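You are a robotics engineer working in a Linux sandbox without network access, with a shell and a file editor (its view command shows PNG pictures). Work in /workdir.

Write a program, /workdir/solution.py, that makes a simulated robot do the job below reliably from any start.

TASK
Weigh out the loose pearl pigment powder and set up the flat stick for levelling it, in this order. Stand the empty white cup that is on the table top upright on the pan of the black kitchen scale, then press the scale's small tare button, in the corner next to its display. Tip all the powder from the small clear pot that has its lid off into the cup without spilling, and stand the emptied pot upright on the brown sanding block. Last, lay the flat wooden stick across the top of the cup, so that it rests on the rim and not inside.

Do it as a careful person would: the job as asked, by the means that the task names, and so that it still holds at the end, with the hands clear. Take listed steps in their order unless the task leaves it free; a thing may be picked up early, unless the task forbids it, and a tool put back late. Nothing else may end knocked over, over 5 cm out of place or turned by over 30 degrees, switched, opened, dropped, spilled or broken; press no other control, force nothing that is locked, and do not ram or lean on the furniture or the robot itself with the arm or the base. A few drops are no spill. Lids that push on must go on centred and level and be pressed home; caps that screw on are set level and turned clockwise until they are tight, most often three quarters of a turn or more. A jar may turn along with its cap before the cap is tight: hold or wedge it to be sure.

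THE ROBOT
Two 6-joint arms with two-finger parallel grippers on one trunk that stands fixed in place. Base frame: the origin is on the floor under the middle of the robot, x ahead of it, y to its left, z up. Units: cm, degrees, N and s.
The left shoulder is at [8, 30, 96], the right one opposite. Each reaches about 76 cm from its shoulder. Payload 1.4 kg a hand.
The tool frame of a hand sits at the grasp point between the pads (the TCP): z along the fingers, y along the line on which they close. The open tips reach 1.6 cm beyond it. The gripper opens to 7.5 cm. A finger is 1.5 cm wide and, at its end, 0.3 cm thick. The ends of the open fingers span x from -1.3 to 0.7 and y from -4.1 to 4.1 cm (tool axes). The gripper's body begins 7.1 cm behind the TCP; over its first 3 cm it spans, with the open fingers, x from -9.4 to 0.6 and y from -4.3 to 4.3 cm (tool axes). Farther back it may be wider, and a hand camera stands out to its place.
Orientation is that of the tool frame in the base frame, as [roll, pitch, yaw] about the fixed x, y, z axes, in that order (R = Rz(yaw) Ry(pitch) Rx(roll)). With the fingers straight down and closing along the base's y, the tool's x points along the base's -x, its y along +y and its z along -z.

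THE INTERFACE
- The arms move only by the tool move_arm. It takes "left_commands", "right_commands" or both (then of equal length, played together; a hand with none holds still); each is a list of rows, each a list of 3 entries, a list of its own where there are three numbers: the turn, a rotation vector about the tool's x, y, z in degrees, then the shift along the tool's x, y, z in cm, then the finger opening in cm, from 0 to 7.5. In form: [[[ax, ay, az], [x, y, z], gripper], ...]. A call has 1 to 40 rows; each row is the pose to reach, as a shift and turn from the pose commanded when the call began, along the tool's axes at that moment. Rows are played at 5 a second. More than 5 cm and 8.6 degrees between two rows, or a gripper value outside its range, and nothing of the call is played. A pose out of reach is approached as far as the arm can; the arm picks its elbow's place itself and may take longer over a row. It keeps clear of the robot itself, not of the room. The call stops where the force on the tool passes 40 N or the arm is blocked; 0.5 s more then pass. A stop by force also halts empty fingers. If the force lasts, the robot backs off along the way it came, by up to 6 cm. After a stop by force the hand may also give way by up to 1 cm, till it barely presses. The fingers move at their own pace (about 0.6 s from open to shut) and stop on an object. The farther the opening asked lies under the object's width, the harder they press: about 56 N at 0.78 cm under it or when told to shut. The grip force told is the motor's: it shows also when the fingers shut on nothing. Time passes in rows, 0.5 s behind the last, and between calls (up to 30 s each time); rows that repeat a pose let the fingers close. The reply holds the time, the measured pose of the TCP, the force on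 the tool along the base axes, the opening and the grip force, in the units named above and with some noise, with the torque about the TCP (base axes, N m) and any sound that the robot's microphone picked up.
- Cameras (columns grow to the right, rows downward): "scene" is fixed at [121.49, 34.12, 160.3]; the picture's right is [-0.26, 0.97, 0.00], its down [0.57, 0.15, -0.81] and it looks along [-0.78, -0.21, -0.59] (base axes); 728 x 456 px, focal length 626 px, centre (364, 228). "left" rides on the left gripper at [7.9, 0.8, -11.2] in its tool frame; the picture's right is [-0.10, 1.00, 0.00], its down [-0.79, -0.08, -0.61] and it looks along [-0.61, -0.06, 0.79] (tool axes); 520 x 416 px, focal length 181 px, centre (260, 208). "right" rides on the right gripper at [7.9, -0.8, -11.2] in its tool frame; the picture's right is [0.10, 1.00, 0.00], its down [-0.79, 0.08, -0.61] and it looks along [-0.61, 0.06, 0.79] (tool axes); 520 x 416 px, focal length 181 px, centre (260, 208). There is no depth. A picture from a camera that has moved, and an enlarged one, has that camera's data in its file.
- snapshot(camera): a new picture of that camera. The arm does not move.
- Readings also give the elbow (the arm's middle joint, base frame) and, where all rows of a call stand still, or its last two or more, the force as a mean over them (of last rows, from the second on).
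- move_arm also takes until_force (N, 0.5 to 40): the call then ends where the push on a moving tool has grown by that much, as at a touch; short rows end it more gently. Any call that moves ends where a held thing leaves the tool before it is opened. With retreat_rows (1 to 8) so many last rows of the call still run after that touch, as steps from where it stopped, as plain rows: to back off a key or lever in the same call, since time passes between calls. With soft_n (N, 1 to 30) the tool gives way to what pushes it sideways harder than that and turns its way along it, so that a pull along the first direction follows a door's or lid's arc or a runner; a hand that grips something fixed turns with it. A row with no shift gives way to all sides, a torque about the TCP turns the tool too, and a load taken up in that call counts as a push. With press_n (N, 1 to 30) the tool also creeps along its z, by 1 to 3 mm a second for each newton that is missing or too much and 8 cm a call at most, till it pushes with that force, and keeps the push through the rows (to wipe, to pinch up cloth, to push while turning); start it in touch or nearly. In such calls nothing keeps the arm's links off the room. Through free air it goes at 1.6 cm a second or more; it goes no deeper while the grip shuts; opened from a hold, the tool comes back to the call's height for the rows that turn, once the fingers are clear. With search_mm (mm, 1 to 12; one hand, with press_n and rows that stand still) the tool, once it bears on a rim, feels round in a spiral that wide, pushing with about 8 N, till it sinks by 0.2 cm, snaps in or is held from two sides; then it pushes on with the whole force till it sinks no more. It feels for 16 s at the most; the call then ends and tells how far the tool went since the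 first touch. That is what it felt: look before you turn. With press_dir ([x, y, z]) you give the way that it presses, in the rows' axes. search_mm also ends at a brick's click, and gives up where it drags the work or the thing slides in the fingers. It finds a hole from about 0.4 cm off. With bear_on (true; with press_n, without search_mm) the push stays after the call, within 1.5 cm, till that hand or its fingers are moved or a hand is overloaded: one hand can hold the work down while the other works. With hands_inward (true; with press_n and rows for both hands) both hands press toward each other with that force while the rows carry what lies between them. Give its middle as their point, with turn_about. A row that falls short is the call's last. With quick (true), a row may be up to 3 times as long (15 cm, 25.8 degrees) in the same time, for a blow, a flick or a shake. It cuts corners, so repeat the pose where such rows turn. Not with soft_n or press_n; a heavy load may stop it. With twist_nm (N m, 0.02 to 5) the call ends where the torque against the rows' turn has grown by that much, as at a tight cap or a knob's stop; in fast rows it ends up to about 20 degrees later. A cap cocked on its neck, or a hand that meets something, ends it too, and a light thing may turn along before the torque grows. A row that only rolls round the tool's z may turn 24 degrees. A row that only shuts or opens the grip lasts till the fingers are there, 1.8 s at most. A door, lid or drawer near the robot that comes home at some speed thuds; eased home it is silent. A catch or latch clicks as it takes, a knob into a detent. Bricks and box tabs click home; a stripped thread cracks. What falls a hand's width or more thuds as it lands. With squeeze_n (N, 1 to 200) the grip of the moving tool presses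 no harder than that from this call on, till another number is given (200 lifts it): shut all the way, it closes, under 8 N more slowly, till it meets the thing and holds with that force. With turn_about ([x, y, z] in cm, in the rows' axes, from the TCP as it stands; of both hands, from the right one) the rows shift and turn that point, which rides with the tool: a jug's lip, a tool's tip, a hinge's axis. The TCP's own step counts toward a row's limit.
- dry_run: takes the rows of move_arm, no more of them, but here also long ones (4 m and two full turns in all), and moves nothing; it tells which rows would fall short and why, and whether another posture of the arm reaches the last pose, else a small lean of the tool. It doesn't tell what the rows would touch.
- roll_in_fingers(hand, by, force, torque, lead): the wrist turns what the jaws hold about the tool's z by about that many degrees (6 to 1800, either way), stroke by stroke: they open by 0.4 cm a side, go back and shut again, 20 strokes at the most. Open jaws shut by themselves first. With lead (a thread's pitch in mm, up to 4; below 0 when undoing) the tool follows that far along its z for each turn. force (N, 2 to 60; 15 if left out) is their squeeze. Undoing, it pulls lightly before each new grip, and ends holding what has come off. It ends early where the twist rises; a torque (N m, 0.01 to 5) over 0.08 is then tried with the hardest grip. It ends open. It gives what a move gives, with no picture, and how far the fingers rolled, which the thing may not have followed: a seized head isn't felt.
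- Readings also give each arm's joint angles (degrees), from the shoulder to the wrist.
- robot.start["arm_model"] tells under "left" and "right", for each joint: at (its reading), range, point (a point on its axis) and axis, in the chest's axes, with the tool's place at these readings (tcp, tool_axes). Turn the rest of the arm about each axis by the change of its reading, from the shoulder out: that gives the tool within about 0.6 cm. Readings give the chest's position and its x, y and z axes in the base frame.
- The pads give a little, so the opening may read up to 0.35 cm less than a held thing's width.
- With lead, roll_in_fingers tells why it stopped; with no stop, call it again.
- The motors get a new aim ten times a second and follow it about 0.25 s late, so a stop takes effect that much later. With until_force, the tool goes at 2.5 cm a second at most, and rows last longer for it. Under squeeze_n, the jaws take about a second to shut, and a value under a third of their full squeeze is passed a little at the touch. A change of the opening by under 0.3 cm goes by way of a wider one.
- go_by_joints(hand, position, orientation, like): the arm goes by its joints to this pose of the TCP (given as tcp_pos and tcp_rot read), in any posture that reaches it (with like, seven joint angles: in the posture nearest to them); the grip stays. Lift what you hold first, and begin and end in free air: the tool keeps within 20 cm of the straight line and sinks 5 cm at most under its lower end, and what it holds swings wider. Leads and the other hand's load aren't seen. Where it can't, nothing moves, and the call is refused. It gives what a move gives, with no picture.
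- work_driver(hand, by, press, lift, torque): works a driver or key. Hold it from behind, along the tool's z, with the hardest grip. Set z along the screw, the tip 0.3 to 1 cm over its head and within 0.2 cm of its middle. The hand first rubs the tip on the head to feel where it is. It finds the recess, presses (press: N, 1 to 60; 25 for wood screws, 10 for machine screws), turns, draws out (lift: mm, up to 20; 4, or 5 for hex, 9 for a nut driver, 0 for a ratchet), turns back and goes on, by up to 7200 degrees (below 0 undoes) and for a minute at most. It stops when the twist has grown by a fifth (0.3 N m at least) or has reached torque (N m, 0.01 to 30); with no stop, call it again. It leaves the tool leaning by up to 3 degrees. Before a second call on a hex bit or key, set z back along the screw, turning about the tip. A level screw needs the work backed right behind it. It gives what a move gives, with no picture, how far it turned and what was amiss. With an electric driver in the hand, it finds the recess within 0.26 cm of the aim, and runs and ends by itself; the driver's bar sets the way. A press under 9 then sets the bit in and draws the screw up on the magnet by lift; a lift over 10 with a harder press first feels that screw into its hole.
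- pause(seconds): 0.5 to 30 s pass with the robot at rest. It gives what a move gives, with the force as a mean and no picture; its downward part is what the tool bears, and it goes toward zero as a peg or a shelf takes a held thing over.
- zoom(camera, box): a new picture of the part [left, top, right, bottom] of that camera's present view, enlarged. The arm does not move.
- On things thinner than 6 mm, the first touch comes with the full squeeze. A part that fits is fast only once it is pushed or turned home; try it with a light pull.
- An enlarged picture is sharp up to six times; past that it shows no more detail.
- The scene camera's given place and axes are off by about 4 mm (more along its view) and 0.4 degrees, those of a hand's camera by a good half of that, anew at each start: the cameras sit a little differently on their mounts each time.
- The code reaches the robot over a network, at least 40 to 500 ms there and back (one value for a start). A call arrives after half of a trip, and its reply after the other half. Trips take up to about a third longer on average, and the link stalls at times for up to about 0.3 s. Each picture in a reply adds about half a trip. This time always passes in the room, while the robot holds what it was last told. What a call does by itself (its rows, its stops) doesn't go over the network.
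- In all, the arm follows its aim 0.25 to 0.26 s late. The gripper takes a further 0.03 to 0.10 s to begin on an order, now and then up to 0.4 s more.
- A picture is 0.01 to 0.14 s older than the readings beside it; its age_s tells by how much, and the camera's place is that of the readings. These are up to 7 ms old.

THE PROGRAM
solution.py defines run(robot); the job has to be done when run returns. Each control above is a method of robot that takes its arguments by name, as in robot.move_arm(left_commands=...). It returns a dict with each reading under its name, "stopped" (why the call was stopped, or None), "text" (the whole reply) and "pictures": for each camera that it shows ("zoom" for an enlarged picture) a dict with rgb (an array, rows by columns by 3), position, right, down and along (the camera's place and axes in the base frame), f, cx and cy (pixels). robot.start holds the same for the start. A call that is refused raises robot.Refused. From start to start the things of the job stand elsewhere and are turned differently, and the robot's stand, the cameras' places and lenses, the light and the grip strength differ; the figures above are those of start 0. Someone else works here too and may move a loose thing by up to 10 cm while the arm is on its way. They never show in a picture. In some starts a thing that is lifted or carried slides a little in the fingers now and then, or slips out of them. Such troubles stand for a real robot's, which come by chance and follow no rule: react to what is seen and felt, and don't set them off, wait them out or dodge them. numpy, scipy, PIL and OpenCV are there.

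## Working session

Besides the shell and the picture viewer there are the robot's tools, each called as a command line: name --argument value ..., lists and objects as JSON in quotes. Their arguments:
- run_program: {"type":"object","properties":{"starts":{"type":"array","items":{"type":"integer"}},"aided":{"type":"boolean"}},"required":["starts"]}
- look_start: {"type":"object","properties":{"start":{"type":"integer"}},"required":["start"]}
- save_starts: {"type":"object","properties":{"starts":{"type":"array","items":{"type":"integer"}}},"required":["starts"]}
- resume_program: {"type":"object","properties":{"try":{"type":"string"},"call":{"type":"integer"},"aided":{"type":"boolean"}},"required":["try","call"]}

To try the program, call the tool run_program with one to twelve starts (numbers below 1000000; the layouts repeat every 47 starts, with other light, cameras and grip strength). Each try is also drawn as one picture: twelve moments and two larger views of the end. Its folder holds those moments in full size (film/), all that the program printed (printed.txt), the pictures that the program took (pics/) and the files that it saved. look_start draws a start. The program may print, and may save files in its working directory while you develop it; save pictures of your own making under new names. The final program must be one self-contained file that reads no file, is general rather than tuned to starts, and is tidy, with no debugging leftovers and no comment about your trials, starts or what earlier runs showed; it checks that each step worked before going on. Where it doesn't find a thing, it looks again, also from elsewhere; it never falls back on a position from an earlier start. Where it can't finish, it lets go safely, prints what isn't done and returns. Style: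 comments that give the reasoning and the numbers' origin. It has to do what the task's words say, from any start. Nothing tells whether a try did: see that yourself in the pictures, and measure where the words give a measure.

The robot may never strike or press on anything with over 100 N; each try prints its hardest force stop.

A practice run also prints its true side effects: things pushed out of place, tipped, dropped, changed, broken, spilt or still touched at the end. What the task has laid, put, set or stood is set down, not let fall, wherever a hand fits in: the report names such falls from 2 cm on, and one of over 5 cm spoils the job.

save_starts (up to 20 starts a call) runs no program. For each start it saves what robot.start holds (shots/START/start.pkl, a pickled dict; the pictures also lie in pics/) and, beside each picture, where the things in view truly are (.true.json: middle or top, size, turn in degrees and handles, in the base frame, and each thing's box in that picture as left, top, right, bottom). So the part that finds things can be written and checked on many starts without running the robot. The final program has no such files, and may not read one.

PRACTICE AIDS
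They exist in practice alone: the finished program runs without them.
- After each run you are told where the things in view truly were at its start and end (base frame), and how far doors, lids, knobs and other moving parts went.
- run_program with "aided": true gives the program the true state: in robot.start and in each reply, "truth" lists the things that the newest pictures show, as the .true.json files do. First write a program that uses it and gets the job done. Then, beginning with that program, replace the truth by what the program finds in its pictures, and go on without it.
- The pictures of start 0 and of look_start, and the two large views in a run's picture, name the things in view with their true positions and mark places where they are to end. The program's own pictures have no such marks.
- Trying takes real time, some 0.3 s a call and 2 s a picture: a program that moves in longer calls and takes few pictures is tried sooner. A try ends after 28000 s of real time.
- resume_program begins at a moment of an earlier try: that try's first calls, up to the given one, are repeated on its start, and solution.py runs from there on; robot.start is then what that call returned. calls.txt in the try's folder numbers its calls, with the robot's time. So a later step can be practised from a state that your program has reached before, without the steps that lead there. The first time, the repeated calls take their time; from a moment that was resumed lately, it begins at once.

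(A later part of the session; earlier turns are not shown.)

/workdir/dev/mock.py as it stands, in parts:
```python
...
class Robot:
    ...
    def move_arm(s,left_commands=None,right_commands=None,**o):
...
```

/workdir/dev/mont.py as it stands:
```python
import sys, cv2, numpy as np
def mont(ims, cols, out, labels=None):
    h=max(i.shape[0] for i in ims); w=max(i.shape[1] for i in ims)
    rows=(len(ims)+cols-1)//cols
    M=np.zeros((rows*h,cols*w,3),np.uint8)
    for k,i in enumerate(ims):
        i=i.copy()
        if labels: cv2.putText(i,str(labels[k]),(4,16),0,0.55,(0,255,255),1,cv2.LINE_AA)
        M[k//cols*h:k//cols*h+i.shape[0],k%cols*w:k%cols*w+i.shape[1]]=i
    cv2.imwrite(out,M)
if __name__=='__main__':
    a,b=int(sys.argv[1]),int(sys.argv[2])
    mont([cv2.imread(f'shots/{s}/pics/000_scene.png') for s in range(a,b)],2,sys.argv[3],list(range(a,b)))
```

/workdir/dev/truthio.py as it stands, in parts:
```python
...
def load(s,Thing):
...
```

```bash
cd /workdir; echo == 14; grep -v settle runs/012_start14/log.txt | cut -c1-200 | grep -A32 pressed; echo == 33; grep -v settle runs/012_start33/log.txt | cut -c1-200 | grep -A50 tipped
```

```text
== 14
pressed [-0.12 -0.01  0.04] True
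plan -58.70628136542943 left of 6
route left [61.8   0.22  1.45] [1.42 3.45]
no match left
seek pot [(array([ 55.36, -13.42, 101.8 ]), 0.21)] [0.21, 0.02, 0.01, 0.01, 0.01, -0.01]
     #24 call 75 t=177 err [-0.74  1.08  0.  ]
seek pot [(array([ 56.24, -13.96, 101.8 ]), 0.37)] [0.37, 0.01, -0.04, -0.05, -0.05, -0.06]
     #25 call 80 t=182 err [0.14 0.54 0.  ]
gap 5.36
    TRUTH pot [ 56.2 -14.5 105.1] [102.9, 107.4] 88.0 1
in hand pot [ 56.18 -13.94 103.05] [-0.05 -0.05  0.02] [2.21 2.11 0.  ] 0.4
     #26 call 86 t=190 err [0.02 0.42 0.04] expected err [0.08 0.54 0.02]
left behind -0.29722172974255656
    TRUTH cup [53.1  4.5 96.5] [91.8, 101.3] 164.0 0
    TRUTH pot [ 52.3  -2.3 103.2] [100.4, 106.0] 160.0 11
no match left
in hand pot [ 51.8   -1.76 104.03] [-0.74  0.22 -0.31] [-1.01 -0.88 -0.  ] -0.48
     #27 call 89 t=197 err  expected err [0.22 0.75 3.34]
seek cup [(array([52.99,  4.96, 91.8 ]), 0.35)] [0.35, 0.3, 0.12, 0.11, 0.08, 0.01]
     #28 call 89 t=197 err [-0.11  0.46  0.05]
    TRUTH cup [79.9 -2.3 93.5] [87.6, 99.5] -82.0 80
    TRUTH pot [ 51.    7.7 101.2] [98.5, 104.0] 94.0 9
    TRUTH cup [80.  -3.6 93.5] [86.8, 100.3] -81.0 80
no match left
    TRUTH cup [80.  -5.4 93.5] [87.0, 100.1] -73.0 80
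in hand pot [ 51.16   8.45 101.84] [-0.6   0.06 -0.73] [-2.37  1.35 -0.  ] -0.27
     #29 call 92 t=203 err  expected err [0.63 0.32 3.56]
seek cup [(array([56.67,  3.34, 91.8 ]), 0.04)] [0.04, -0.06, -0.06, -0.08, -0.09, -0.1]
     #30 call 92 t=203 err [-27.01  10.36   3.05]
Traceback (most recent call last):
  File "solution.py", line 1337, in run
    _run(Spy(robot))
    ~~~~^^^^^^^^^^^^
== 33
tipped 160 [-0.22 -0.08 -0.55]
    TRUTH pot [ 47.5  34.5 106.2] [102.8, 109.7] 50.0 160
    TRUTH pot [ 46.5  31.9 105.5] [103.1, 108.0] -68.0 3
    TRUTH pot [ 48.5  18.1 106.3] [103.9, 108.8] -78.0 4
no match left
in hand pot [ 49.94  17.4  103.97] [ 0.15  0.08 -0.03] [ 1.72 -2.46  0.  ] 0.27
     #29 call 98 t=217 err [ 1.38 -0.8  -0.14] expected err [ 1.34 -0.84 -0.1 ]
    TRUTH pot [ 48.4  17.9 105.2] [102.7, 107.6] -78.0 4
    TRUTH pot [ 48.3  17.9 104.5] [102.0, 107.0] -77.0 5
    TRUTH pot [ 48.5  17.8 104. ] [101.8, 106.2] -78.0 0
seek pot [(array([ 49.74,  17.03, 101.8 ]), 0.34)] [0.34, 0.07, 0.07, 0.04, 0.04, 0.01]
     #30 call 104 t=225 err [ 1.24 -0.77  0.  ]
plan 4.07005309935333 left of 16
route left [44.33  0.    2.24] [3.46 2.24]
cal [46, 64, 69, 67, 63, 64, 66, 61, 76, 65, 89, 13, 22, 50, 43, 36, 43] [1.28 1.93 1.62 1.88 2.46 1.97 1.47 2.56 2.48 2.68 1.21 1.42 3.67 1.52 3.34 1.89 3.42]
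seek pot [(array([ 49.9 ,  17.22, 101.8 ]), -0.1)] [-0.1, -0.15, -0.16, -0.16, -0.21, -0.23]
     #31 call 107 t=232 err [ 1.24 -0.77  0.  ]
seek pot [(array([ 47.17,  18.72, 101.8 ]), 0.07)] [0.07, 0.06, 0.03, 0.02, 0.02, -0.08]
     #32 call 108 t=232 err [-1.33  0.92  0.  ]
plan 3.879561286822968 left of 16
route left [6.98 0.04 1.16] [1.16 2.24]
cal [46, 64, 69, 67, 63, 64, 66, 61, 76, 65, 89, 13, 22, 50, 43, 36, 43, 40] [1.38 1.88 1.72 1.89 2.39 2.11 1.68 2.68 2.27 2.36 1.74 1.21 1.44 3.7  1.53 3.35 1.89 3.43]
seek pot [(array([58.54, 16.59, 90.  ]), -0.18)] [-0.18, -0.18, -0.2, -0.2, -0.22, -0.29]
     #33 call 111 t=235 err [-1.33  0.92  0.  ]
seek pot [(array([ 50.81,  20.17, 101.8 ]), 0.06)] [0.06, 0.06, -0.1, -0.12, -0.13, -0.14]
     #34 call 112 t=235 err [2.31 2.37 0.  ]
plan 4.086589797044243 left of 13
route left [8.41 0.05 2.24] [3.22 2.24]
cal [46, 64, 69, 67, 63, 64, 66, 61, 76, 65, 89, 13, 22, 50, 43, 36, 43, 40, 32] [1.51 1.84 1.85 1.88 2.29 2.2  1.8  2.78 2.12 2.18 1.57 1.49 1.21 1.44 3.71 1.54 3.35 1.89 3.44]
seek pot [(array([ 50.04,  17.17, 101.8 ]), -0.15)] [-0.15, -0.17, -0.19, -0.2, -0.21, -0.23]
     #35 call 115 t=239 err [2.31 2.37 0.  ]
seek pot [(array([53.84, 30.09, 91.8 ]), -0.01)] [-0.01, -0.02, -0.07, -0.09, -0.11, -0.12]
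     #36 call 116 t=239 err [2.31 2.37 0.  ]
route left [36.79  0.    2.26] [ 1.96 22.13]
seek pot [(array([ 49.78,  16.99, 101.8 ]), 0.34)] [0.34, 0.02, -0.0, -0.06, -0.07, -0.08]
     #37 call 118 t=248 err [ 1.28 -0.81  0.  ]
plan 4.073772101534037 left of 16
route left [38.77  0.    2.24] [22.11  2.24]
cal [46, 64, 69, 67, 63, 64, 66, 61, 76, 65, 89, 13, 22, 50, 43, 36, 43, 40, 32, 43] [1.42 1.87 1.74 1.98 2.4  2.21 1.79 2.76 2.2  2.2  1.58 1.59 1.38 1.21 1.44 3.71 1.54 3.35 1.89 3.44]
seek pot [(array([ 49.83,  16.96, 101.8 ]), -0.08)] [-0.08, -0.16, -0.16, -0.22, -0.23, -0.23]
     #38 call 121 t=256 err [ 1.28 -0.81  0.  ]
seek pot [(array([ 49.14,  20.27, 101.8 ]), 0.05)] [0.05, 0.03, 0.03, 0.01, -0.09, -0.1]
     #39 call 122 t=256 err [0.64 2.47 0.  ]
plan 3.9793790008486885 left of 14
route left [16.75  0.15  0.86] [0.86 2.24]
cal [46, 64, 69, 67, 63, 64, 66, 61, 76, 65, 89, 13, 22, 50, 43, 36, 43, 40, 32, 43, 37] [1.51 1.86 1.85 1.96 2.32 2.27 1.88 2.83 2.09 2.05 1.46 1.44 1.48 1.36 1.21 1.45 3.72 1.55 3.35 1.89 3.45]
seek pot [(array([ 49.87,  17.22, 101.8 ]), -0.13)] [-0.13, -0.16, -0.18, -0.2, -0.21, -0.23]
     #40 call 125 t=260 err [0.64 2.47 0.  ]
seek pot [(array([53.88, 30.11, 91.8 ]), -0.02)] [-0.02, -0.1, -0.11, -0.12, -0.13, -0.14]
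     #41 call 126 t=260 err [0.64 2.47 0.  ]
route left [36.15  0.    2.7 ] [ 2.22 22.12]
```

View /workdir/runs/012_start14/film.png

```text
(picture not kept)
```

```bash
cd /workdir; python3 dev/dl.py 012_start14:26 012_start14:27 012_start14:29; sed -n 80,94p runs/012_start14/calls.txt | cut -c1-330
```

```text
80 183.0 s zoom
81 184.4 s move_arm
82 185.4 s move_arm
83 188.9 s move_arm
84 190.4 s move_arm
85 190.6 s snapshot
86 191.1 s zoom
87 196.9 s move_arm
88 197.1 s snapshot
89 197.5 s zoom
90 203.4 s move_arm
91 203.7 s snapshot
92 204.0 s zoom
```

View /workdir/dev/m0.png

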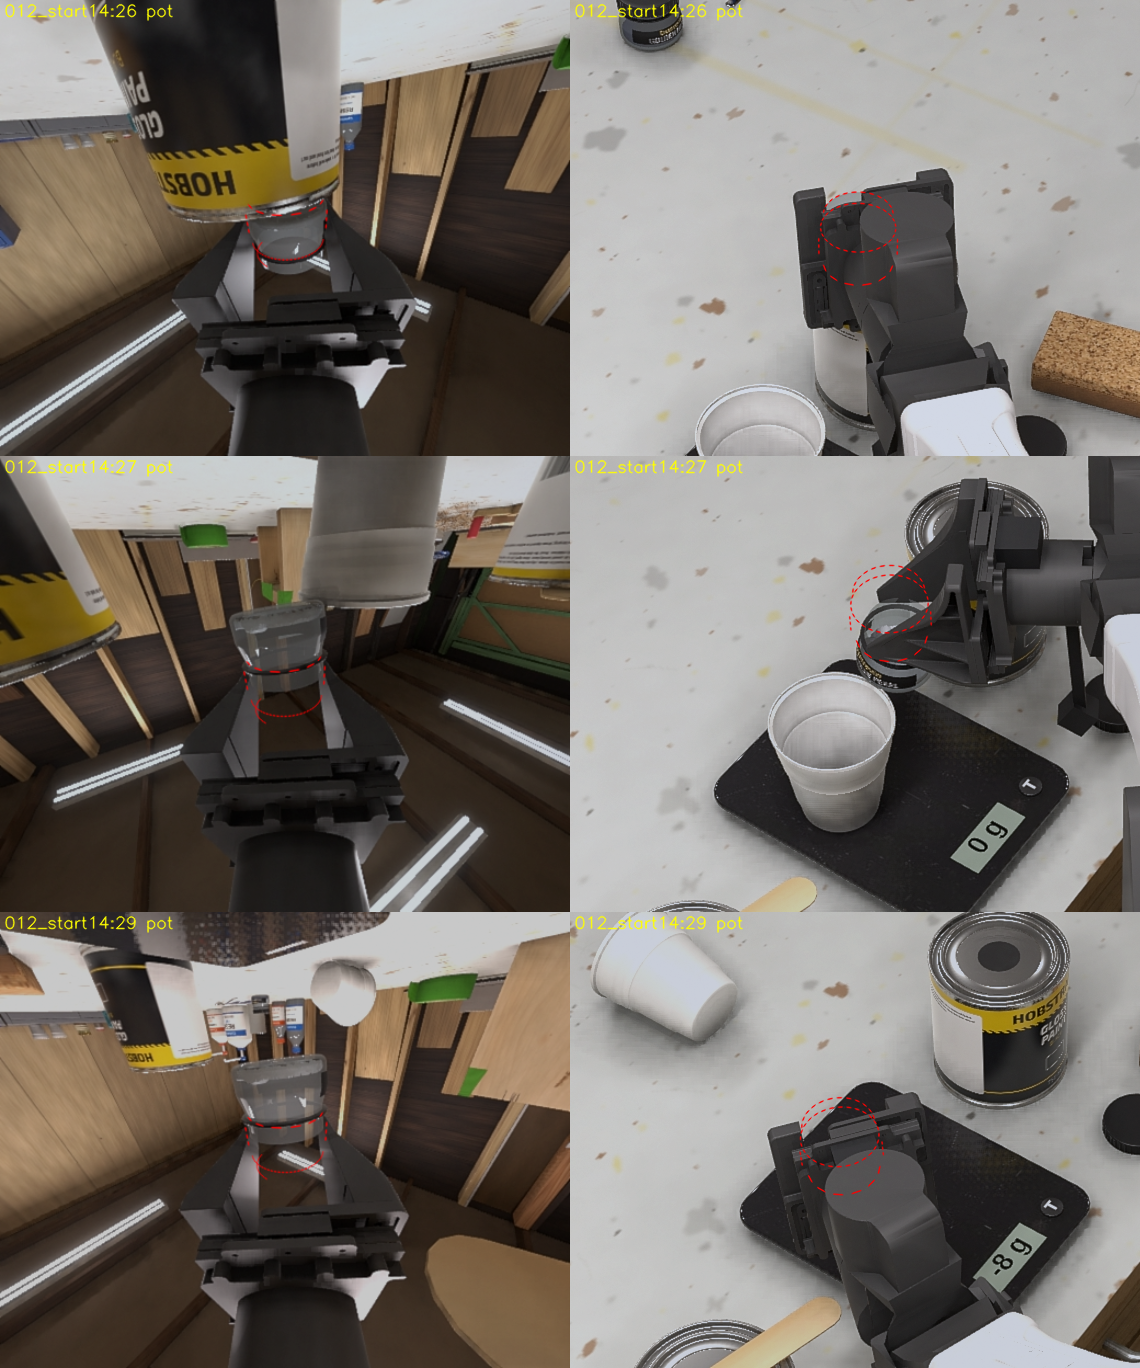

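```bash
cd /workdir; cat > solution.py <<'EOF'
import numpy as np
from scipy.spatial.transform import Rotation as R
def run(robot):
    r=robot.start
    def show(tag,r):
        t=[x for x in r.get('truth') or [] if x['name']=='pearl pigment pot']
        print(tag,r['clock'],r['left_tcp_pos'],'gap',r['left_finger_gap'],'gf',r['left_finger_force'],'F',r['left_wrist_force'],r['stopped'],[(x['centre'],x['tilt']) for x in t])
    show('start',r)
    def mv(d,r,n=2):
        M=R.from_euler('xyz',r['left_tcp_rot'],degrees=True).as_matrix()
        return robot.move_arm(left_commands=[[[0,0,0],(M.T@np.array(d)*(k+1)/n).tolist(),0.0] for k in range(n)])
    for k in range(3):
        r=robot.pause(seconds=1.0); show('pause',r)
    for k in range(6):
        r=mv([0,0,.7],r); show('up',r)
    for k in range(8):
        r=mv([0,-1.,0],r); show('side',r)
    for k in range(8):
        r=mv([0,1.,0],r); show('back',r)
EOF
```

```text
(no output)
```

resume_program --try "012_start14" --call 84 --aided true

```text
start 14: the program ran to its end; ended at 221 s after 25 calls; force stops 0; side effects: none; picture: runs/013_start14/film.png
truly, at the start (base frame, cm): mixing cup middle [68.0, 18.0, 94.7], turned 170.0 degrees; kitchen scale pan top [52.8, 1.1, 91.8], turned -90.0 degrees; kitchen scale tare button middle [42.4, -4.4, 91.9], slid to -0.0 (shut 0.0, open 0.2); pearl pigment pot middle [56.1, -14.5, 104.0], turned 88.0 degrees; sanding block middle [40.7, -25.5, 91.5], turned 14.0 degrees; stir stick middle [48.0, 26.1, 101.9], turned -105.0 degrees; gloss paint tin middle [48.0, 26.1, 95.9], turned -90.0 degrees; lid middle [42.0, -15.9, 90.5], turned -90.0 degrees; clamp drawer middle [56.5, 50.2, 76.5], slid to 0.0 (shut 0.0, open 38.0); gloss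 paint tin middle [55.0, -15.9, 95.9], turned -90.0 degrees; mixing drawer middle [56.5, -61.8, 76.5], slid to 0.0 (shut 0.0, open 38.0); glove drawer middle [56.4, -10.5, 76.5], slid to 0.0 (shut 0.0, open 38.0); kitchen scale middle [51.0, 1.1, 90.9], turned -90.0 degrees
truly, at the end (base frame, cm): mixing cup middle [53.4, 1.1, 96.5], turned 177.0 degrees; kitchen scale pan top [52.8, 1.1, 91.8], turned -90.0 degrees; kitchen scale tare button middle [42.4, -4.4, 91.9], slid to -0.0 (shut 0.0, open 0.2); pearl pigment pot middle [56.2, -14.4, 104.0], turned 97.0 degrees; sanding block middle [40.7, -25.5, 91.5], turned 14.0 degrees; stir stick middle [48.0, 26.1, 101.9], turned -105.0 degrees; gloss paint tin middle [55.0, -15.9, 95.9], turned -90.0 degrees; lid middle [42.0, -15.9, 90.5], turned -90.0 degrees; kitchen scale middle [51.0, 1.1, 90.9], turned -90.0 degrees; glove drawer middle [56.4, -10.5, 76.5], slid to 0.0 (shut 0.0, open 38.0); gloss paint tin middle [48.0, 26.1, 95.9], turned -90.0 degrees
truly, parts that move: kitchen scale tare button slides from 0 (shut) to 2 (open) mm: -0 at the start, -0 to 2 on the way, -0 at the end; clamp drawer slides from 0 (shut) to 380 (open) mm: 0 at the start, 0 to 0 on the way, 0 at the end; mixing drawer slides from 0 (shut) to 380 (open) mm: 0 at the start, 0 to 0 on the way, 0 at the end; glove drawer slides from 0 (shut) to 380 (open) mm: 0 at the start, 0 to 0 on the way, 0 at the end
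e [([56.2, -14.5, 105.2], 1)]
pause 195.6 [55.85, -13.88, 105.14] gap 5.37 gf 22.2 F [0.2, -0.1, -3.1] None [([56.2, -14.5, 105.2], 1)]
up 196.7 [55.88, -13.9, 105.88] gap 5.37 gf 22.3 F [0.4, 0.6, -2.6] None [([56.2, -14.5, 106.0], 1)]
up 197.8 [55.91, -13.89, 106.59] gap 5.37 gf 22.5 F [0.1, -0.2, -2.9] None [([56.2, -14.5, 106.7], 1)]
up 198.9 [55.82, -13.81, 107.23] gap 5.37 gf 21.9 F [0.1, -0.7, -3.5] None [([56.1, -14.4, 107.3], 1)]
up 200.1 [55.77, -13.89, 108.1] gap 5.37 gf 22.6 F [-1.1, 1.0, -4.9] None [([56.1, -14.5, 108.2], 1)]
up 201.2 [55.84, -13.81, 108.78] gap 5.37 gf 21.9 F [-0.2, -0.2, -2.6] None [([56.1, -14.5, 108.9], 1)]
up 202.3 [55.82, -13.88, 109.77] gap 5.45 gf 0.2 F [0.0, 1.0, -2.4] None [([56.2, -14.5, 109.8], 1)]
side 203.5 [55.69, -14.21, 110.41] gap 2.86 gf 0.0 F [3.5, -2.2, 2.1] stopped in row 2 (left hand): the held thing left the tool; the commanded pose is now the measured one [([56.2, -14.4, 104.0], 0)]
side 204.7 [55.74, -14.65, 110.78] gap 0.35 gf 0.1 F [-3.5, 4.7, -0.4] None [([56.2, -14.4, 104.0], 0)]
side 205.8 [55.74, -15.8, 110.8] gap 0.0 gf 42.2 F [-9.3, 9.0, -4.7] None [([56.2, -14.4, 104.0], 0)]
side 206.9 [55.71, -16.82, 110.85] gap 0.0 gf 42.6 F [-0.7, 2.1, -1.1] None [([56.2, -14.4, 104.0], 0)]
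side 208.0 [55.78, -17.79, 110.94] gap 0.0 gf 42.4 F [-1.9, 3.2, -1.0] None [([56.2, -14.4, 104.0], 0)]
side 209.2 [55.8, -18.78, 111.01] gap 0.0 gf 42.5 F [-7.5, 9.7, -5.0] None [([56.2, -14.4, 104.0], 0)]
side 210.3 [55.87, -19.75, 110.9] gap 0.0 gf 42.5 F [-8.9, 9.3, -4.0] None [([56.2, -14.4, 104.0], 0)]
side 211.5 [55.87, -20.73, 110.86] gap 0.0 gf 42.4 F [-10.4, 11.6, -4.6] None [([56.2, -14.4, 104.0], 0)]
back 212.6 [55.9, -20.32, 108.22] gap 0.0 gf 42.1 F [7.8, -8.4, 1.0] None [([56.2, -14.4, 104.0], 0)]
back 213.8 [55.85, -19.32, 109.15] gap 0.0 gf 42.8 F [4.9, -7.1, 2.5] None [([56.2, -14.4, 104.0], 0)]
back 214.9 [55.78, -18.28, 109.06] gap 0.0 gf 42.6 F [7.2, -6.9, 2.4] None [([56.2, -14.4, 104.0], 0)]
back 216.0 [55.88, -17.28, 109.02] gap 0.0 gf 41.9 F [5.6, -6.6, 2.0] None [([56.2, -14.4, 104.0], 0)]
back 217.3 [55.77, -16.36, 109.06] gap 0.0 gf 42.4 F [8.9, -9.3, 3.1] None [([56.2, -14.4, 104.0], 0)]
back 218.4 [55.82, -15.36, 109.11] gap 0.0 gf 42.3 F [5.6, -5.2, 2.3] None [([56.2, -14.4, 104.0], 0)]
back 219.6 [55.93, -14.43, 109.16] gap 0.0 gf 42.2 F [8.9, -8.4, 2.3] None [([56.2, -14.4, 104.0], 0)]
back 220.7 [55.88, -13.42, 109.08] gap 0.0 gf 42.8 F [5.0, -5.8, 1.0] None [([56.2, -14.4, 104.0], 0)]
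```

```bash
cd /workdir; python3 dev/dl.py 012_start33:30 012_start33:31 012_start33:32
```

```text
(no output)
```

View /workdir/dev/m0.png

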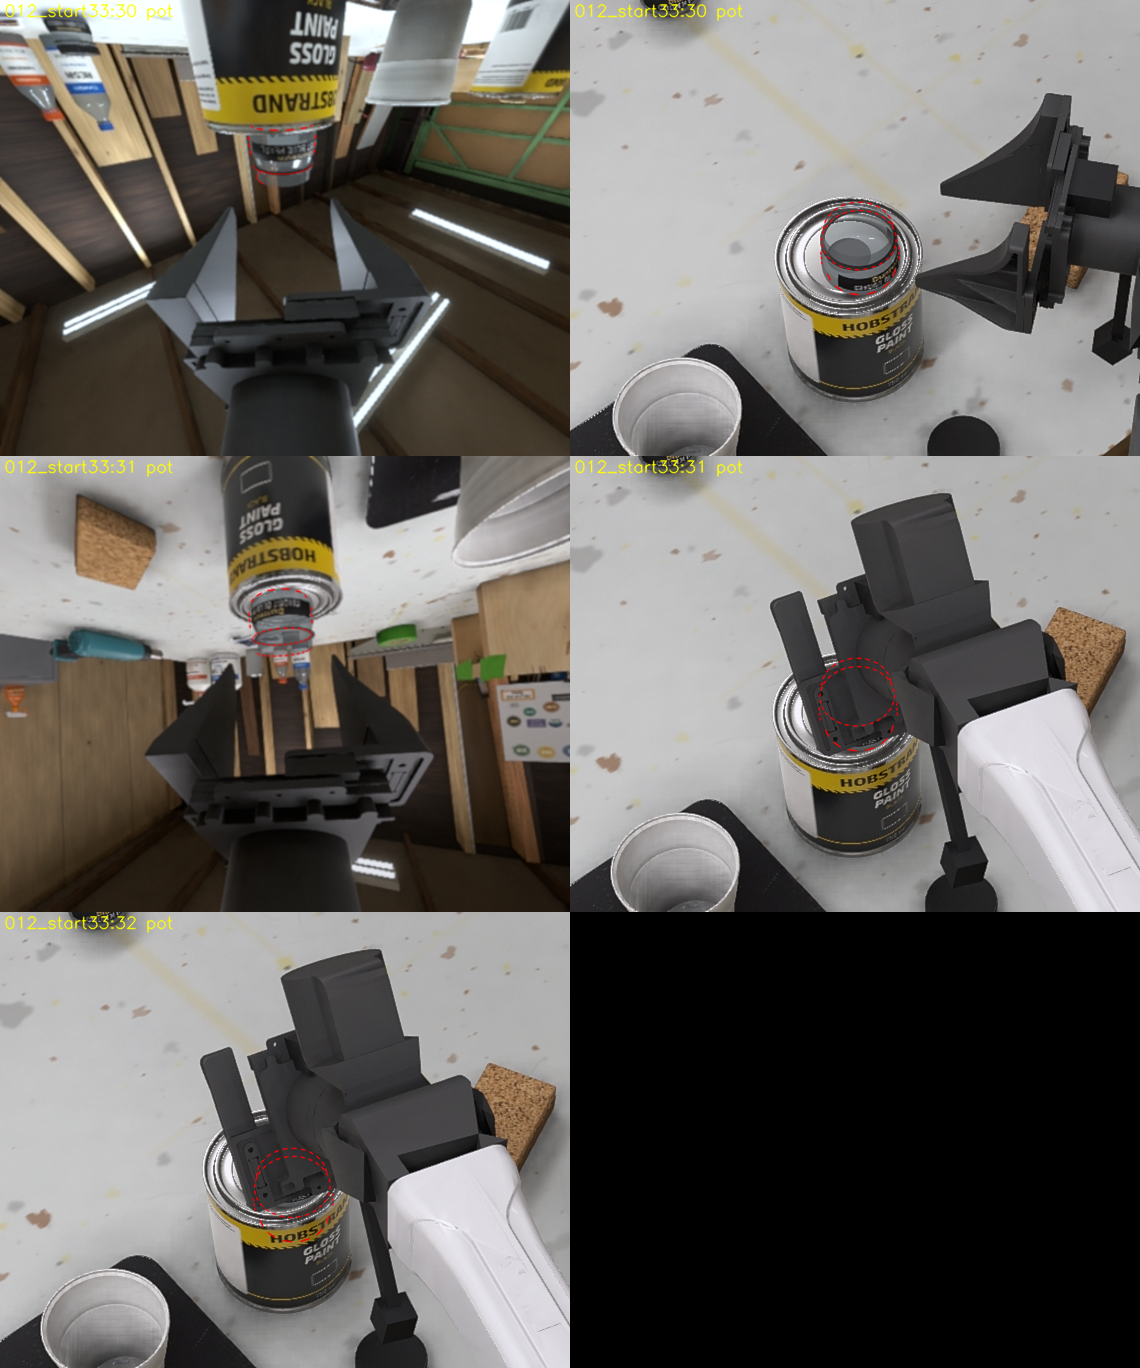

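```bash
cd /workdir; for s in 1 5; do echo == $s; grep -v settle runs/012_start$s/log.txt | cut -c1-170 | grep -A70 tipped | grep -v "^route\|^no match\|^cal"; done
```

```text
== 1
tipped 170 [0.01 0.08 0.25]
    TRUTH pot [ 52.7 -12.7 109.5] [106.9, 112.1] 170.0 174
    TRUTH pot [ 52.  -15.6 106. ] [103.5, 108.5] -169.0 5
    TRUTH pot [ 56.5 -28.4 106.3] [103.8, 108.8] 91.0 5
in hand pot [ 56.16 -28.58 103.92] [0.06 0.12 0.02] [0.24 0.7  0.  ] 0.45
     #31 call 100 t=232 err [-0.35 -0.19 -0.18] expected err [-0.49 -0.2  -0.2 ]
    TRUTH pot [ 56.2 -28.5 105.4] [102.9, 108.0] 91.0 5
    TRUTH pot [ 56.3 -28.6 104.4] [101.9, 106.9] 91.0 5
    TRUTH pot [ 56.  -28.6 104. ] [101.8, 106.2] 91.0 0
seek pot [(array([ 55.69, -28.66, 101.8 ]), 0.39)] [0.39, 0.05, 0.04, 0.02, 0.0, -0.0]
     #32 call 106 t=239 err [-0.31 -0.06  0.  ]
plan 4.337506377186959 right of 15
seek pot [(array([ 55.81, -28.61, 101.8 ]), 0.08)] [0.08, -0.08, -0.1, -0.15, -0.18, -0.23]
     #33 call 109 t=245 err [-0.19 -0.01  0.  ]
seek pot [(array([ 55.79, -28.56, 101.8 ]), 0.2)] [0.2, 0.17, 0.15, 0.14, 0.11, 0.1]
     #34 call 113 t=249 err [-0.21  0.04  0.  ]
gap 5.37
    TRUTH pot [ 56.  -28.7 106.1] [103.9, 108.3] 91.0 0
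in hand pot [ 55.84 -28.67 103.97] [ 0.04 -0.05  0.07] [ 0.96 -1.82  0.  ] 0.35
     #35 call 117 t=254 err [-0.24 -0.01  0.07] expected err [-0.21  0.08  0.  ]
left behind -0.41520138144349306
    TRUTH pot [ 50.8 -42.3 105.7] [103.3, 108.0] 120.0 2
in hand pot [ 50.53 -42.21 103.53] [-0.13  0.12 -0.01] [-0.41  1.7  -0.  ] 0.27
     #36 call 120 t=259 err [-0.22  0.15  0.03] expected err [-0.1   0.07  0.04]
seek block [(array([ 51.11, -42.2 ,  90.  ]), 0.36)] [0.36, 0.36, 0.18, 0.12, 0.07, -0.07]
     #37 call 120 t=259 err [-0.09  0.2   0.  ]
    TRUTH pot [ 51.3 -42.3  96.7] [94.4, 98.9] 120.0 0
    TRUTH pot [ 51.7 -42.4  95.2] [93.0, 97.5] 120.0 1
seek pot [(array([ 51.63, -42.18,  93.  ]), 0.22)] [0.22, -0.07, -0.07, -0.08, -0.14, -0.15]
     #38 call 126 t=269 err [-0.07  0.22  0.  ]
plan 5.402167132073208 left of 21
seek stick [(array([ 47.87,  12.76, 101.8 ]), 0.57)] [0.57, 0.46, 0.33, 0.22, 0.17, -0.21]
     #39 call 131 t=286 err [-0.13 -0.04  0.  ]
seek stick [(array([ 47.87,  12.79, 101.8 ]), 0.57)] [0.57, 0.46, 0.37, 0.17, -0.32, -0.34]
     #40 call 135 t=291 err [-0.13 -0.01  0.  ]
    TRUTH stick [ 48.   12.8 102.2] [101.9, 102.5] -105.0 1
gap 0.09
    TRUTH stick [ 48.   12.9 104.1] [103.7, 104.4] -105.0 1
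in hand stick [ 48.    12.76 103.69] [-0.06 -0.11 -0.03] [-0.   -0.87  0.04] 0.5
     #41 call 139 t=296 err [-0.   -0.14 -0.31] expected err [-0.1  -0.06 -0.27]
left behind -0.5045232131495313
    TRUTH stick [ 52.4 -11.8 104.3] [104.1, 104.5] -135.0 1
in hand stick [ 52.3  -11.98 104.04] [0.41 0.23 0.01] [-0.   -0.1   0.06] 0.57
     #42 call 142 t=302 err [-0.1  -0.18 -0.16] expected err [-0.23 -0.64 -0.16]
seek cup [(array([ 52.52, -12.21,  91.8 ]), 0.34)] [0.34, 0.2, 0.13, 0.11, 0.1, 0.09]
     #43 call 142 t=302 err [-0.28  0.09  0.05]
    TRUTH stick [ 52.7 -12.3 102.8] [102.7, 102.9] -135.0 0
    TRUTH stick [ 52.6 -12.1 101.8] [101.7, 102.0] -135.0 0
    TRUTH stick [ 52.6 -12.1 101.4] [101.3, 101.5] -135.0 0
seek stick [(array([ 52.4, -12. , 101.3]), 0.62)] [0.62, 0.37, 0.36, 0.22, 0.11, -0.02]
     #44 call 148 t=310 err [-0.2  0.1  0. ]
seek cup [(array([ 52.62, -12.25,  91.8 ]), 0.45)] [0.45, 0.17, 0.14, 0.11, 0.11, 0.1]
     #45 call 151 t=325 err [-0.18  0.05  0.05]
seek pot [(array([ 51.5 , -42.24,  93.  ]), 0.41)] [0.41, 0.34, 0.01, 0.01, -0.05, -0.08]
     #46 call 152 t=325 err [-0.2   0.16  0.  ]
seek stick [(array([ 52.4 , -12.03, 101.3 ]), 0.57)] [0.57, 0.38, 0.31, 0.3, 0.25, 0.05]
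     #47 call 153 t=325 err [-0.2   0.07  0.  ]
END cpu 34.550727889
== 5
tipped 150 [-0.01 -0.16  0.26]
    TRUTH pot [ 56.6  12.7 105. ] [102.7, 107.3] -86.0 1
    TRUTH pot [ 61.   -6.3 105.8] [103.5, 108.0] -86.0 1
in hand pot [ 61.25  -6.91 103.7 ] [-0.23  0.06 -0.23] [-0.12 -0.14  0.  ] 0.24
     #29 call 101 t=207 err [ 0.23 -0.61  0.1 ] expected err [ 0.39 -0.79  0.33]
    TRUTH pot [ 61.2  -6.5 105.1] [102.9, 107.4] -86.0 1
    TRUTH pot [ 61.1  -6.4 104.1] [101.9, 106.4] -86.0 1
seek pot [(array([ 61.21,  -7.07, 101.8 ]), 0.35)] [0.35, 0.06, 0.06, 0.06, 0.05, 0.03]
     #30 call 107 t=214 err [ 0.11 -0.57  0.  ]
plan 4.969416073798915 right of 7
seek pot [(array([ 61.12,  -7.11, 101.8 ]), 0.17)] [0.17, -0.04, -0.04, -0.05, -0.05, -0.06]
     #31 call 113 t=239 err [ 0.02 -0.61  0.  ]
seek pot [(array([ 61.2 ,  -7.07, 101.8 ]), 0.26)] [0.26, 0.0, -0.04, -0.05, -0.05, -0.06]
     #32 call 120 t=246 err [ 0.1  -0.57  0.  ]
gap 5.06
    TRUTH pot [ 61.1  -6.6 106.5] [104.2, 108.7] -86.0 1
in hand pot [ 60.84  -7.45 104.14] [-0.37 -0.23  0.05] [0.43 1.56 0.  ] 0.33
     #33 call 124 t=252 err [-0.21 -0.84 -0.16] expected err [-0.01 -0.5  -0.21]
left behind -0.33119540251703533
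    TRUTH pot [ 49.4 -25.1 105.3] [103.0, 107.6] -86.0 1
in hand pot [ 49.41 -25.62 103.28] [ 0.4   0.3  -0.07] [-1.07 -0.42 -0.  ] 0.33
     #34 call 127 t=257 err [ 0.   -0.5   0.18] expected err [-0.22 -0.96  0.25]
seek block [(array([ 49.19, -26.42,  90.  ]), 0.27)] [0.27, 0.05, -0.03, -0.04, -0.08, -0.12]
     #35 call 127 t=257 err [ 0.09 -0.92  0.  ]
    TRUTH pot [ 49.2 -25.8  96.5] [94.2, 98.9] -86.0 2
    TRUTH pot [ 49.2 -25.9  95.3] [92.9, 97.6] -86.0 2
    TRUTH pot [ 49.2 -25.9  95.2] [93.0, 97.4] -86.0 0
seek pot [(array([ 49.03, -26.41,  93.  ]), -0.07)] [-0.07, -0.08, -0.27, -0.31, -0.35, -0.37]
     #36 call 133 t=267 err [-0.01 -0.52  0.  ]
seek pot [(array([ 48.97, -26.42,  93.  ]), 0.34)] [0.34, 0.0, -0.02, -0.05, -0.06, -0.09]
     #37 call 135 t=274 err [-0.23 -0.52  0.  ]
plan 5.26357388761157 left of 21
seek stick [(array([ 53.7 ,  33.98, 101.8 ]), 0.5)] [0.5, 0.42, 0.29, 0.2, 0.16, 0.08]
     #38 call 140 t=287 err [ 0.7  -0.52  0.  ]
seek stick [(array([ 53.74,  34.03, 101.8 ]), 0.49)] [0.49, 0.42, 0.27, 0.2, 0.16, 0.07]
     #39 call 144 t=292 err [ 0.74 -0.47  0.  ]
    TRUTH stick [ 53.   34.5 102.2] [102.0, 102.3] -105.0 1
gap 0.15
    TRUTH stick [ 53.   34.5 104.2] [104.0, 104.4] -105.0 1
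in hand stick [ 53.23  34.16 103.74] [ 0.03  0.56 -0.01] [ 0.   -0.11  0.05] 0.51
     #40 call 148 t=298 err [ 0.23 -0.34 -0.36] expected err [ 0.76 -0.52 -0.34]
left behind -0.7964155747222812
    TRUTH stick [ 57.8   8.9 104. ] [103.8, 104.2] -135.0 1
in hand stick [ 57.92   8.38 103.68] [-0.17 -0.31 -0.01] [-0.   -0.74  0.18] 0.5
     #41 call 151 t=304 err [ 0.11 -0.52 -0.22] expected err [ 0.03 -0.17 -0.21]
seek cup [(array([58.  ,  8.83, 91.8 ]), 0.42)] [0.42, 0.36, 0.36, 0.15, 0.14, 0.04]
     #42 call 151 t=304 err [ 0.5  -0.47  0.05]
    TRUTH stick [ 57.8   9.2 103.1] [102.9, 103.3] -135.0 1
    TRUTH stick [ 57.8   9.2 101.5] [101.3, 101.7] -135.0 1
seek stick [(array([ 58.28,   8.73, 101.3 ]), 0.5)] [0.5, 0.28, 0.28, 0.16, 0.02, 0.0]
     #43 call 157 t=312 err [ 0.48 -0.47  0.  ]
seek cup [(array([58.16,  8.77, 91.8 ]), 0.42)] [0.42, 0.13, 0.06, 0.04, 0.03, -0.01]
     #44 call 160 t=324 err [ 0.66 -0.53  0.05]
seek pot [(array([ 48.96, -26.42,  93.  ]), 0.34)] [0.34, -0.02, -0.03, -0.03, -0.03, -0.11]
     #45 call 161 t=324 err [-0.24 -0.52  0.  ]
seek stick [(array([ 58.3 ,   8.75, 101.3 ]), 0.51)] [0.51, 0.33, 0.28, 0.18, 0.17, 0.17]
     #46 call 162 t=324 err [ 0.5  -0.45  0.  ]
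END cpu 33.930583698
```

```bash
cd /workdir; ls runs/012_start1/pics | tail -34 | tr '\n' ' '; grep -n "tipped" -B6 runs/012_start1/log.txt | cut -c1-150
```

```text
143_right.json 143_right.png 144_zoom.json 144_zoom.png 150_right.json 150_right.png 151_zoom.json 151_zoom.png 156_left.json 156_left.png 157_zoom.json 157_zoom.png 160_left.json 160_left.png 161_zoom.json 161_zoom.png 164_left.json 164_left.png 165_zoom.json 165_zoom.png 168_left.json 168_left.png 169_zoom.json 169_zoom.png 174_left.json 174_left.png 175_zoom.json 175_zoom.png 179_zoom.json 179_zoom.png 180_zoom.json 180_zoom.png 181_zoom.json 181_zoom.png 122-     #29 call 88 t=198 err [-0.23  0.08 -0.31] expected err [-0.04  0.09 -0.14]
123-seek cup [(array([ 52.49, -12.39,  91.8 ]), 0.42)] [0.42, 0.41, 0.18, 0.07, 0.06, -0.05]
124-     #30 call 88 t=198 err [-0.31  0.01  0.05]
125-    TRUTH pot [ 52.2 -15.4 105.1] [102.6, 107.5] -169.0 5
126-    TRUTH pot [ 52.7 -13.5 106.4] [102.3, 110.4] 177.0 138
127-    TRUTH pot [ 52.7 -12.6 110. ] [107.4, 112.5] 170.0 174
128:tipped 170 [0.01 0.08 0.25]
```

```bash
cd /workdir; for s in 1 5 33; do ls runs/012_start$s/pics/*.png | sed 's/.*\///' | tr '\n' ' ' | cut -c500-; echo; done; python3 - <<'EOF'
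import sys,glob; sys.path.insert(0,'/workdir/dev')
from mont import *
import re
ims=[];lab=[]
for s in (1,5,33):
    run=f'/workdir/runs/012_start{s}'
    fs=sorted(glob.glob(run+'/pics/*.png'))
    n=[int(f.split('/')[-1][:3]) for f in fs]
    # the two pairs of pictures that are one call apart
    k=[i for i in range(len(n)-3) if n[i+1]==n[i]+1 and n[i+2]==n[i]+3 and n[i+3]==n[i]+4 and 'zoom' in fs[i+1] and 'zoom' not in fs[i] and n[i]>100]
    print(s,[n[i] for i in k])
    i=k[0]
    for f in fs[i+2:i+4]+[fs[i+7]]:
        im=cv2.imread(f)
        if im.shape[1]==728: im=im[:,79:649]
        ims.append(cv2.resize(im,(570,456))); lab.append(f'{s} '+f.split('/')[-1])
mont(ims,3,'/workdir/dev/m0.png',lab)
EOF
```

```text
om.png 099_right.png 100_zoom.png 104_right.png 105_zoom.png 107_right.png 108_zoom.png 113_right.png 114_zoom.png 116_right.png 117_zoom.png 121_right.png 122_zoom.png 128_right.png 129_zoom.png 131_right.png 132_zoom.png 135_right.png 136_zoom.png 140_right.png 141_zoom.png 143_right.png 144_zoom.png 150_right.png 151_zoom.png 156_left.png 157_zoom.png 160_left.png 161_zoom.png 164_left.png 165_zoom.png 168_left.png 169_zoom.png 174_left.png 175_zoom.png 179_zoom.png 180_zoom.png 181_zoom.png 

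png 106_zoom.png 108_left.png 109_zoom.png 114_left.png 115_zoom.png 117_left.png 118_zoom.png 122_left.png 123_zoom.png 129_left.png 130_zoom.png 136_right.png 137_zoom.png 144_right.png 145_zoom.png 148_right.png 149_zoom.png 152_right.png 153_zoom.png 158_right.png 159_zoom.png 162_zoom.png 166_left.png 167_zoom.png 171_left.png 172_zoom.png 175_left.png 176_zoom.png 178_left.png 179_zoom.png 185_left.png 186_zoom.png 190_zoom.png 191_zoom.png 192_zoom.png 

png 105_zoom.png 107_left.png 108_zoom.png 114_left.png 115_zoom.png 117_left.png 118_zoom.png 122_left.png 123_zoom.png 129_left.png 130_zoom.png 132_left.png 133_zoom.png 134_zoom.png 136_left.png 137_zoom.png 138_zoom.png 141_left.png 142_zoom.png 143_zoom.png 145_zoom.png 148_left.png 149_zoom.png 150_zoom.png 152_left.png 153_zoom.png 154_zoom.png 156_zoom.png 159_left.png 160_zoom.png 161_zoom.png 

1 [104, 113, 128, 140]
5 [105, 114, 175]
33 [104, 114, 129]
```

View /workdir/dev/m0.png

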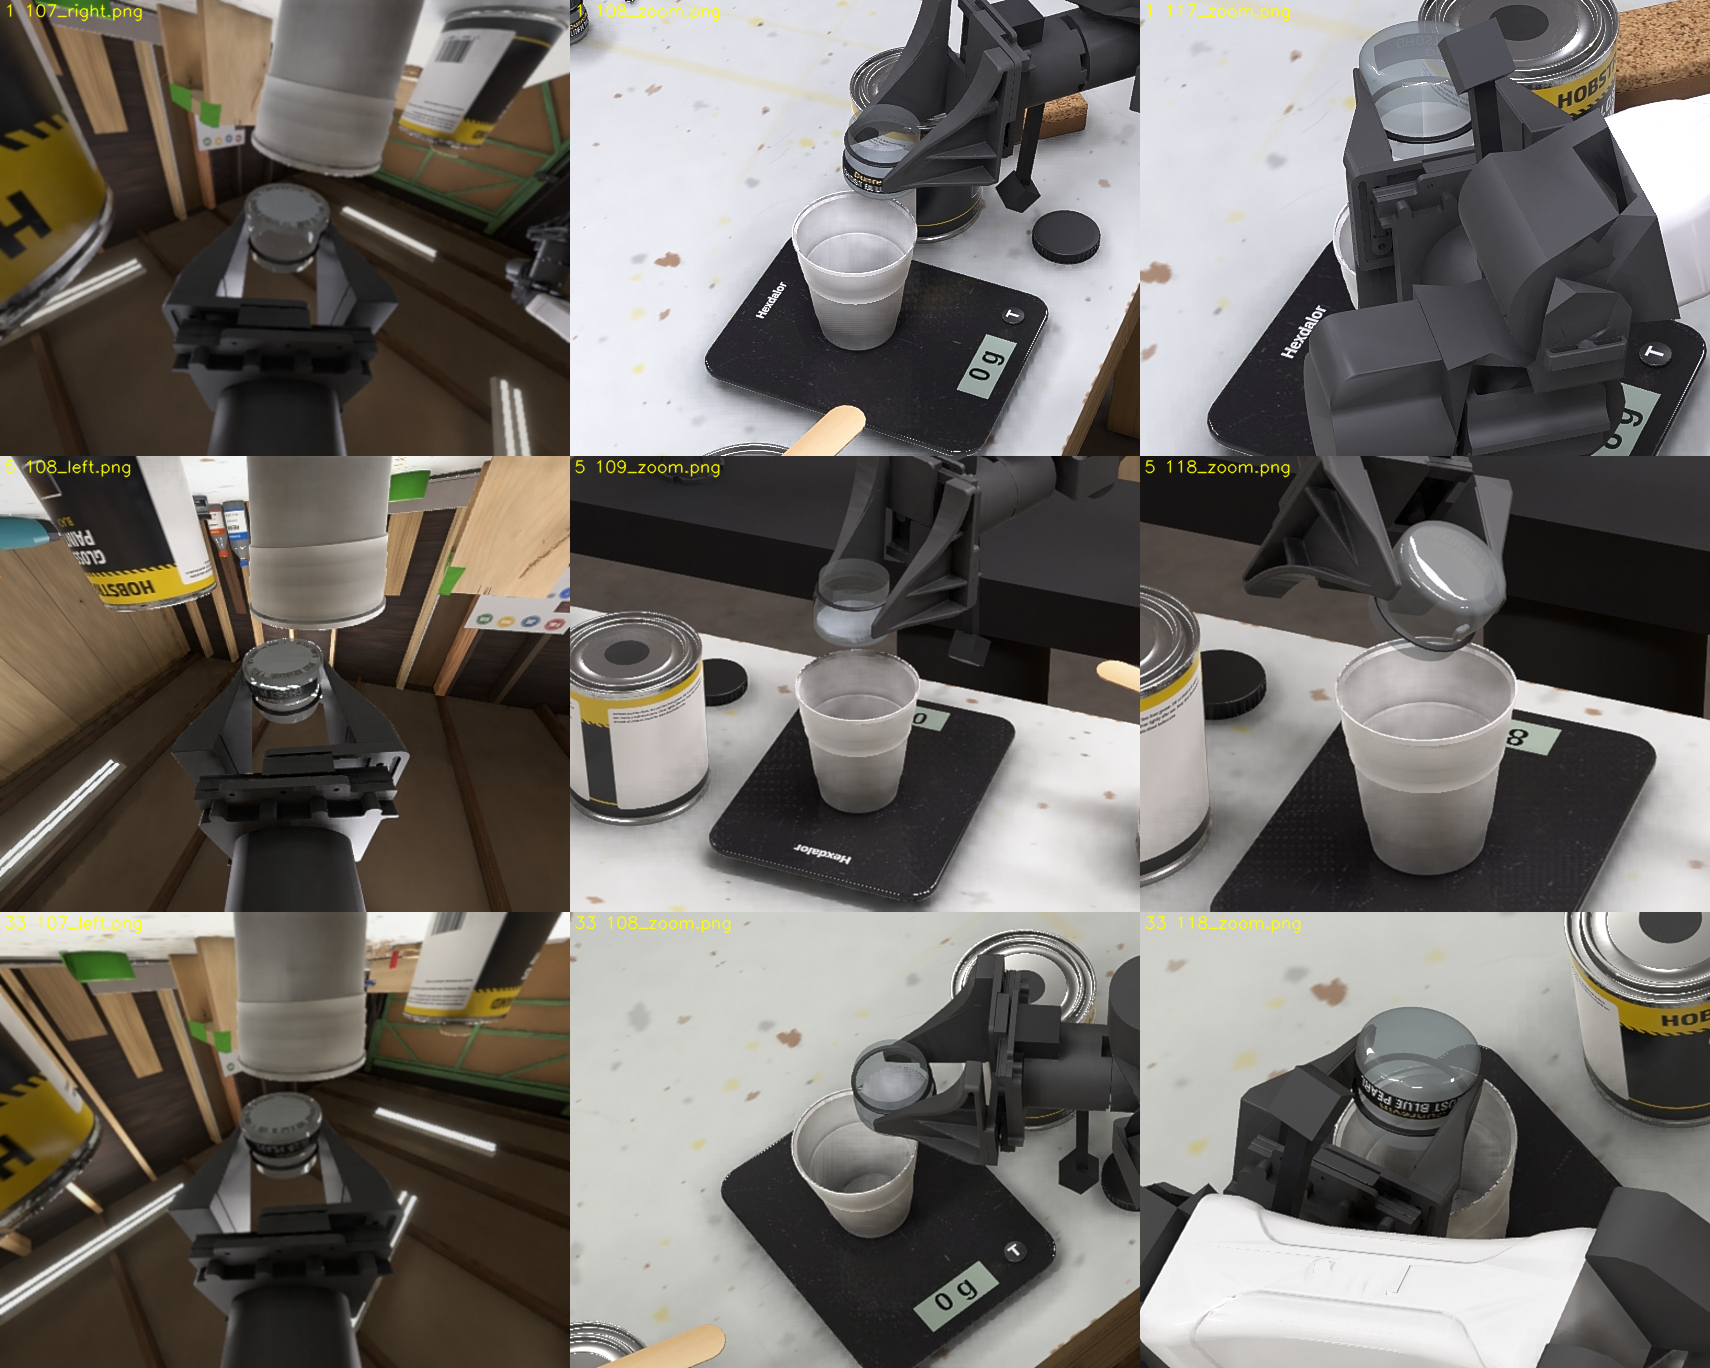

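```bash
cd /workdir; python3 - <<'EOF'
import sys,glob; sys.path.insert(0,'/workdir/dev')
from mont import *
ims=[];lab=[]
for f,c in [('1/pics/179',0),('1/pics/180',1),('5/pics/115',1),('5/pics/190',0),('5/pics/191',1),('33/pics/156',0)]:
    im=cv2.imread(f'/workdir/runs/012_start{f}_zoom.png')
    im=im[:,79:649]
    if c: im=im[114:342,142:427] if '115' not in f else im[30:258,142:427]
    ims.append(cv2.resize(im,(500,400),interpolation=cv2.INTER_CUBIC)); lab.append(f)
mont(ims,3,'/workdir/dev/m0.png',lab)
EOF
python3 -c "
import json
for t in json.load(open('/workdir/shots/5/pics/000_scene.true.json'))['things']:
    if 'pot' in t['name'] or 'powd' in t['name'] or 'cup' in t['name']: print(t)"
```

```text
{'name': 'mixing cup', 'centre': [66.0, 25.5, 94.7], 'size': [8.8, 8.6, 9.5], 'yaw': -90.0, 'tilt': 0, 'foot_top_z': [90.0, 99.5], 'box': [392, 318, 443, 385]}
{'name': 'pearl pigment pot', 'centre': [61.3, -6.4, 104.0], 'size': [5.6, 5.6, 4.4], 'yaw': -88.0, 'tilt': 0, 'foot_top_z': [101.8, 106.2], 'box': [250, 247, 280, 280]}
```

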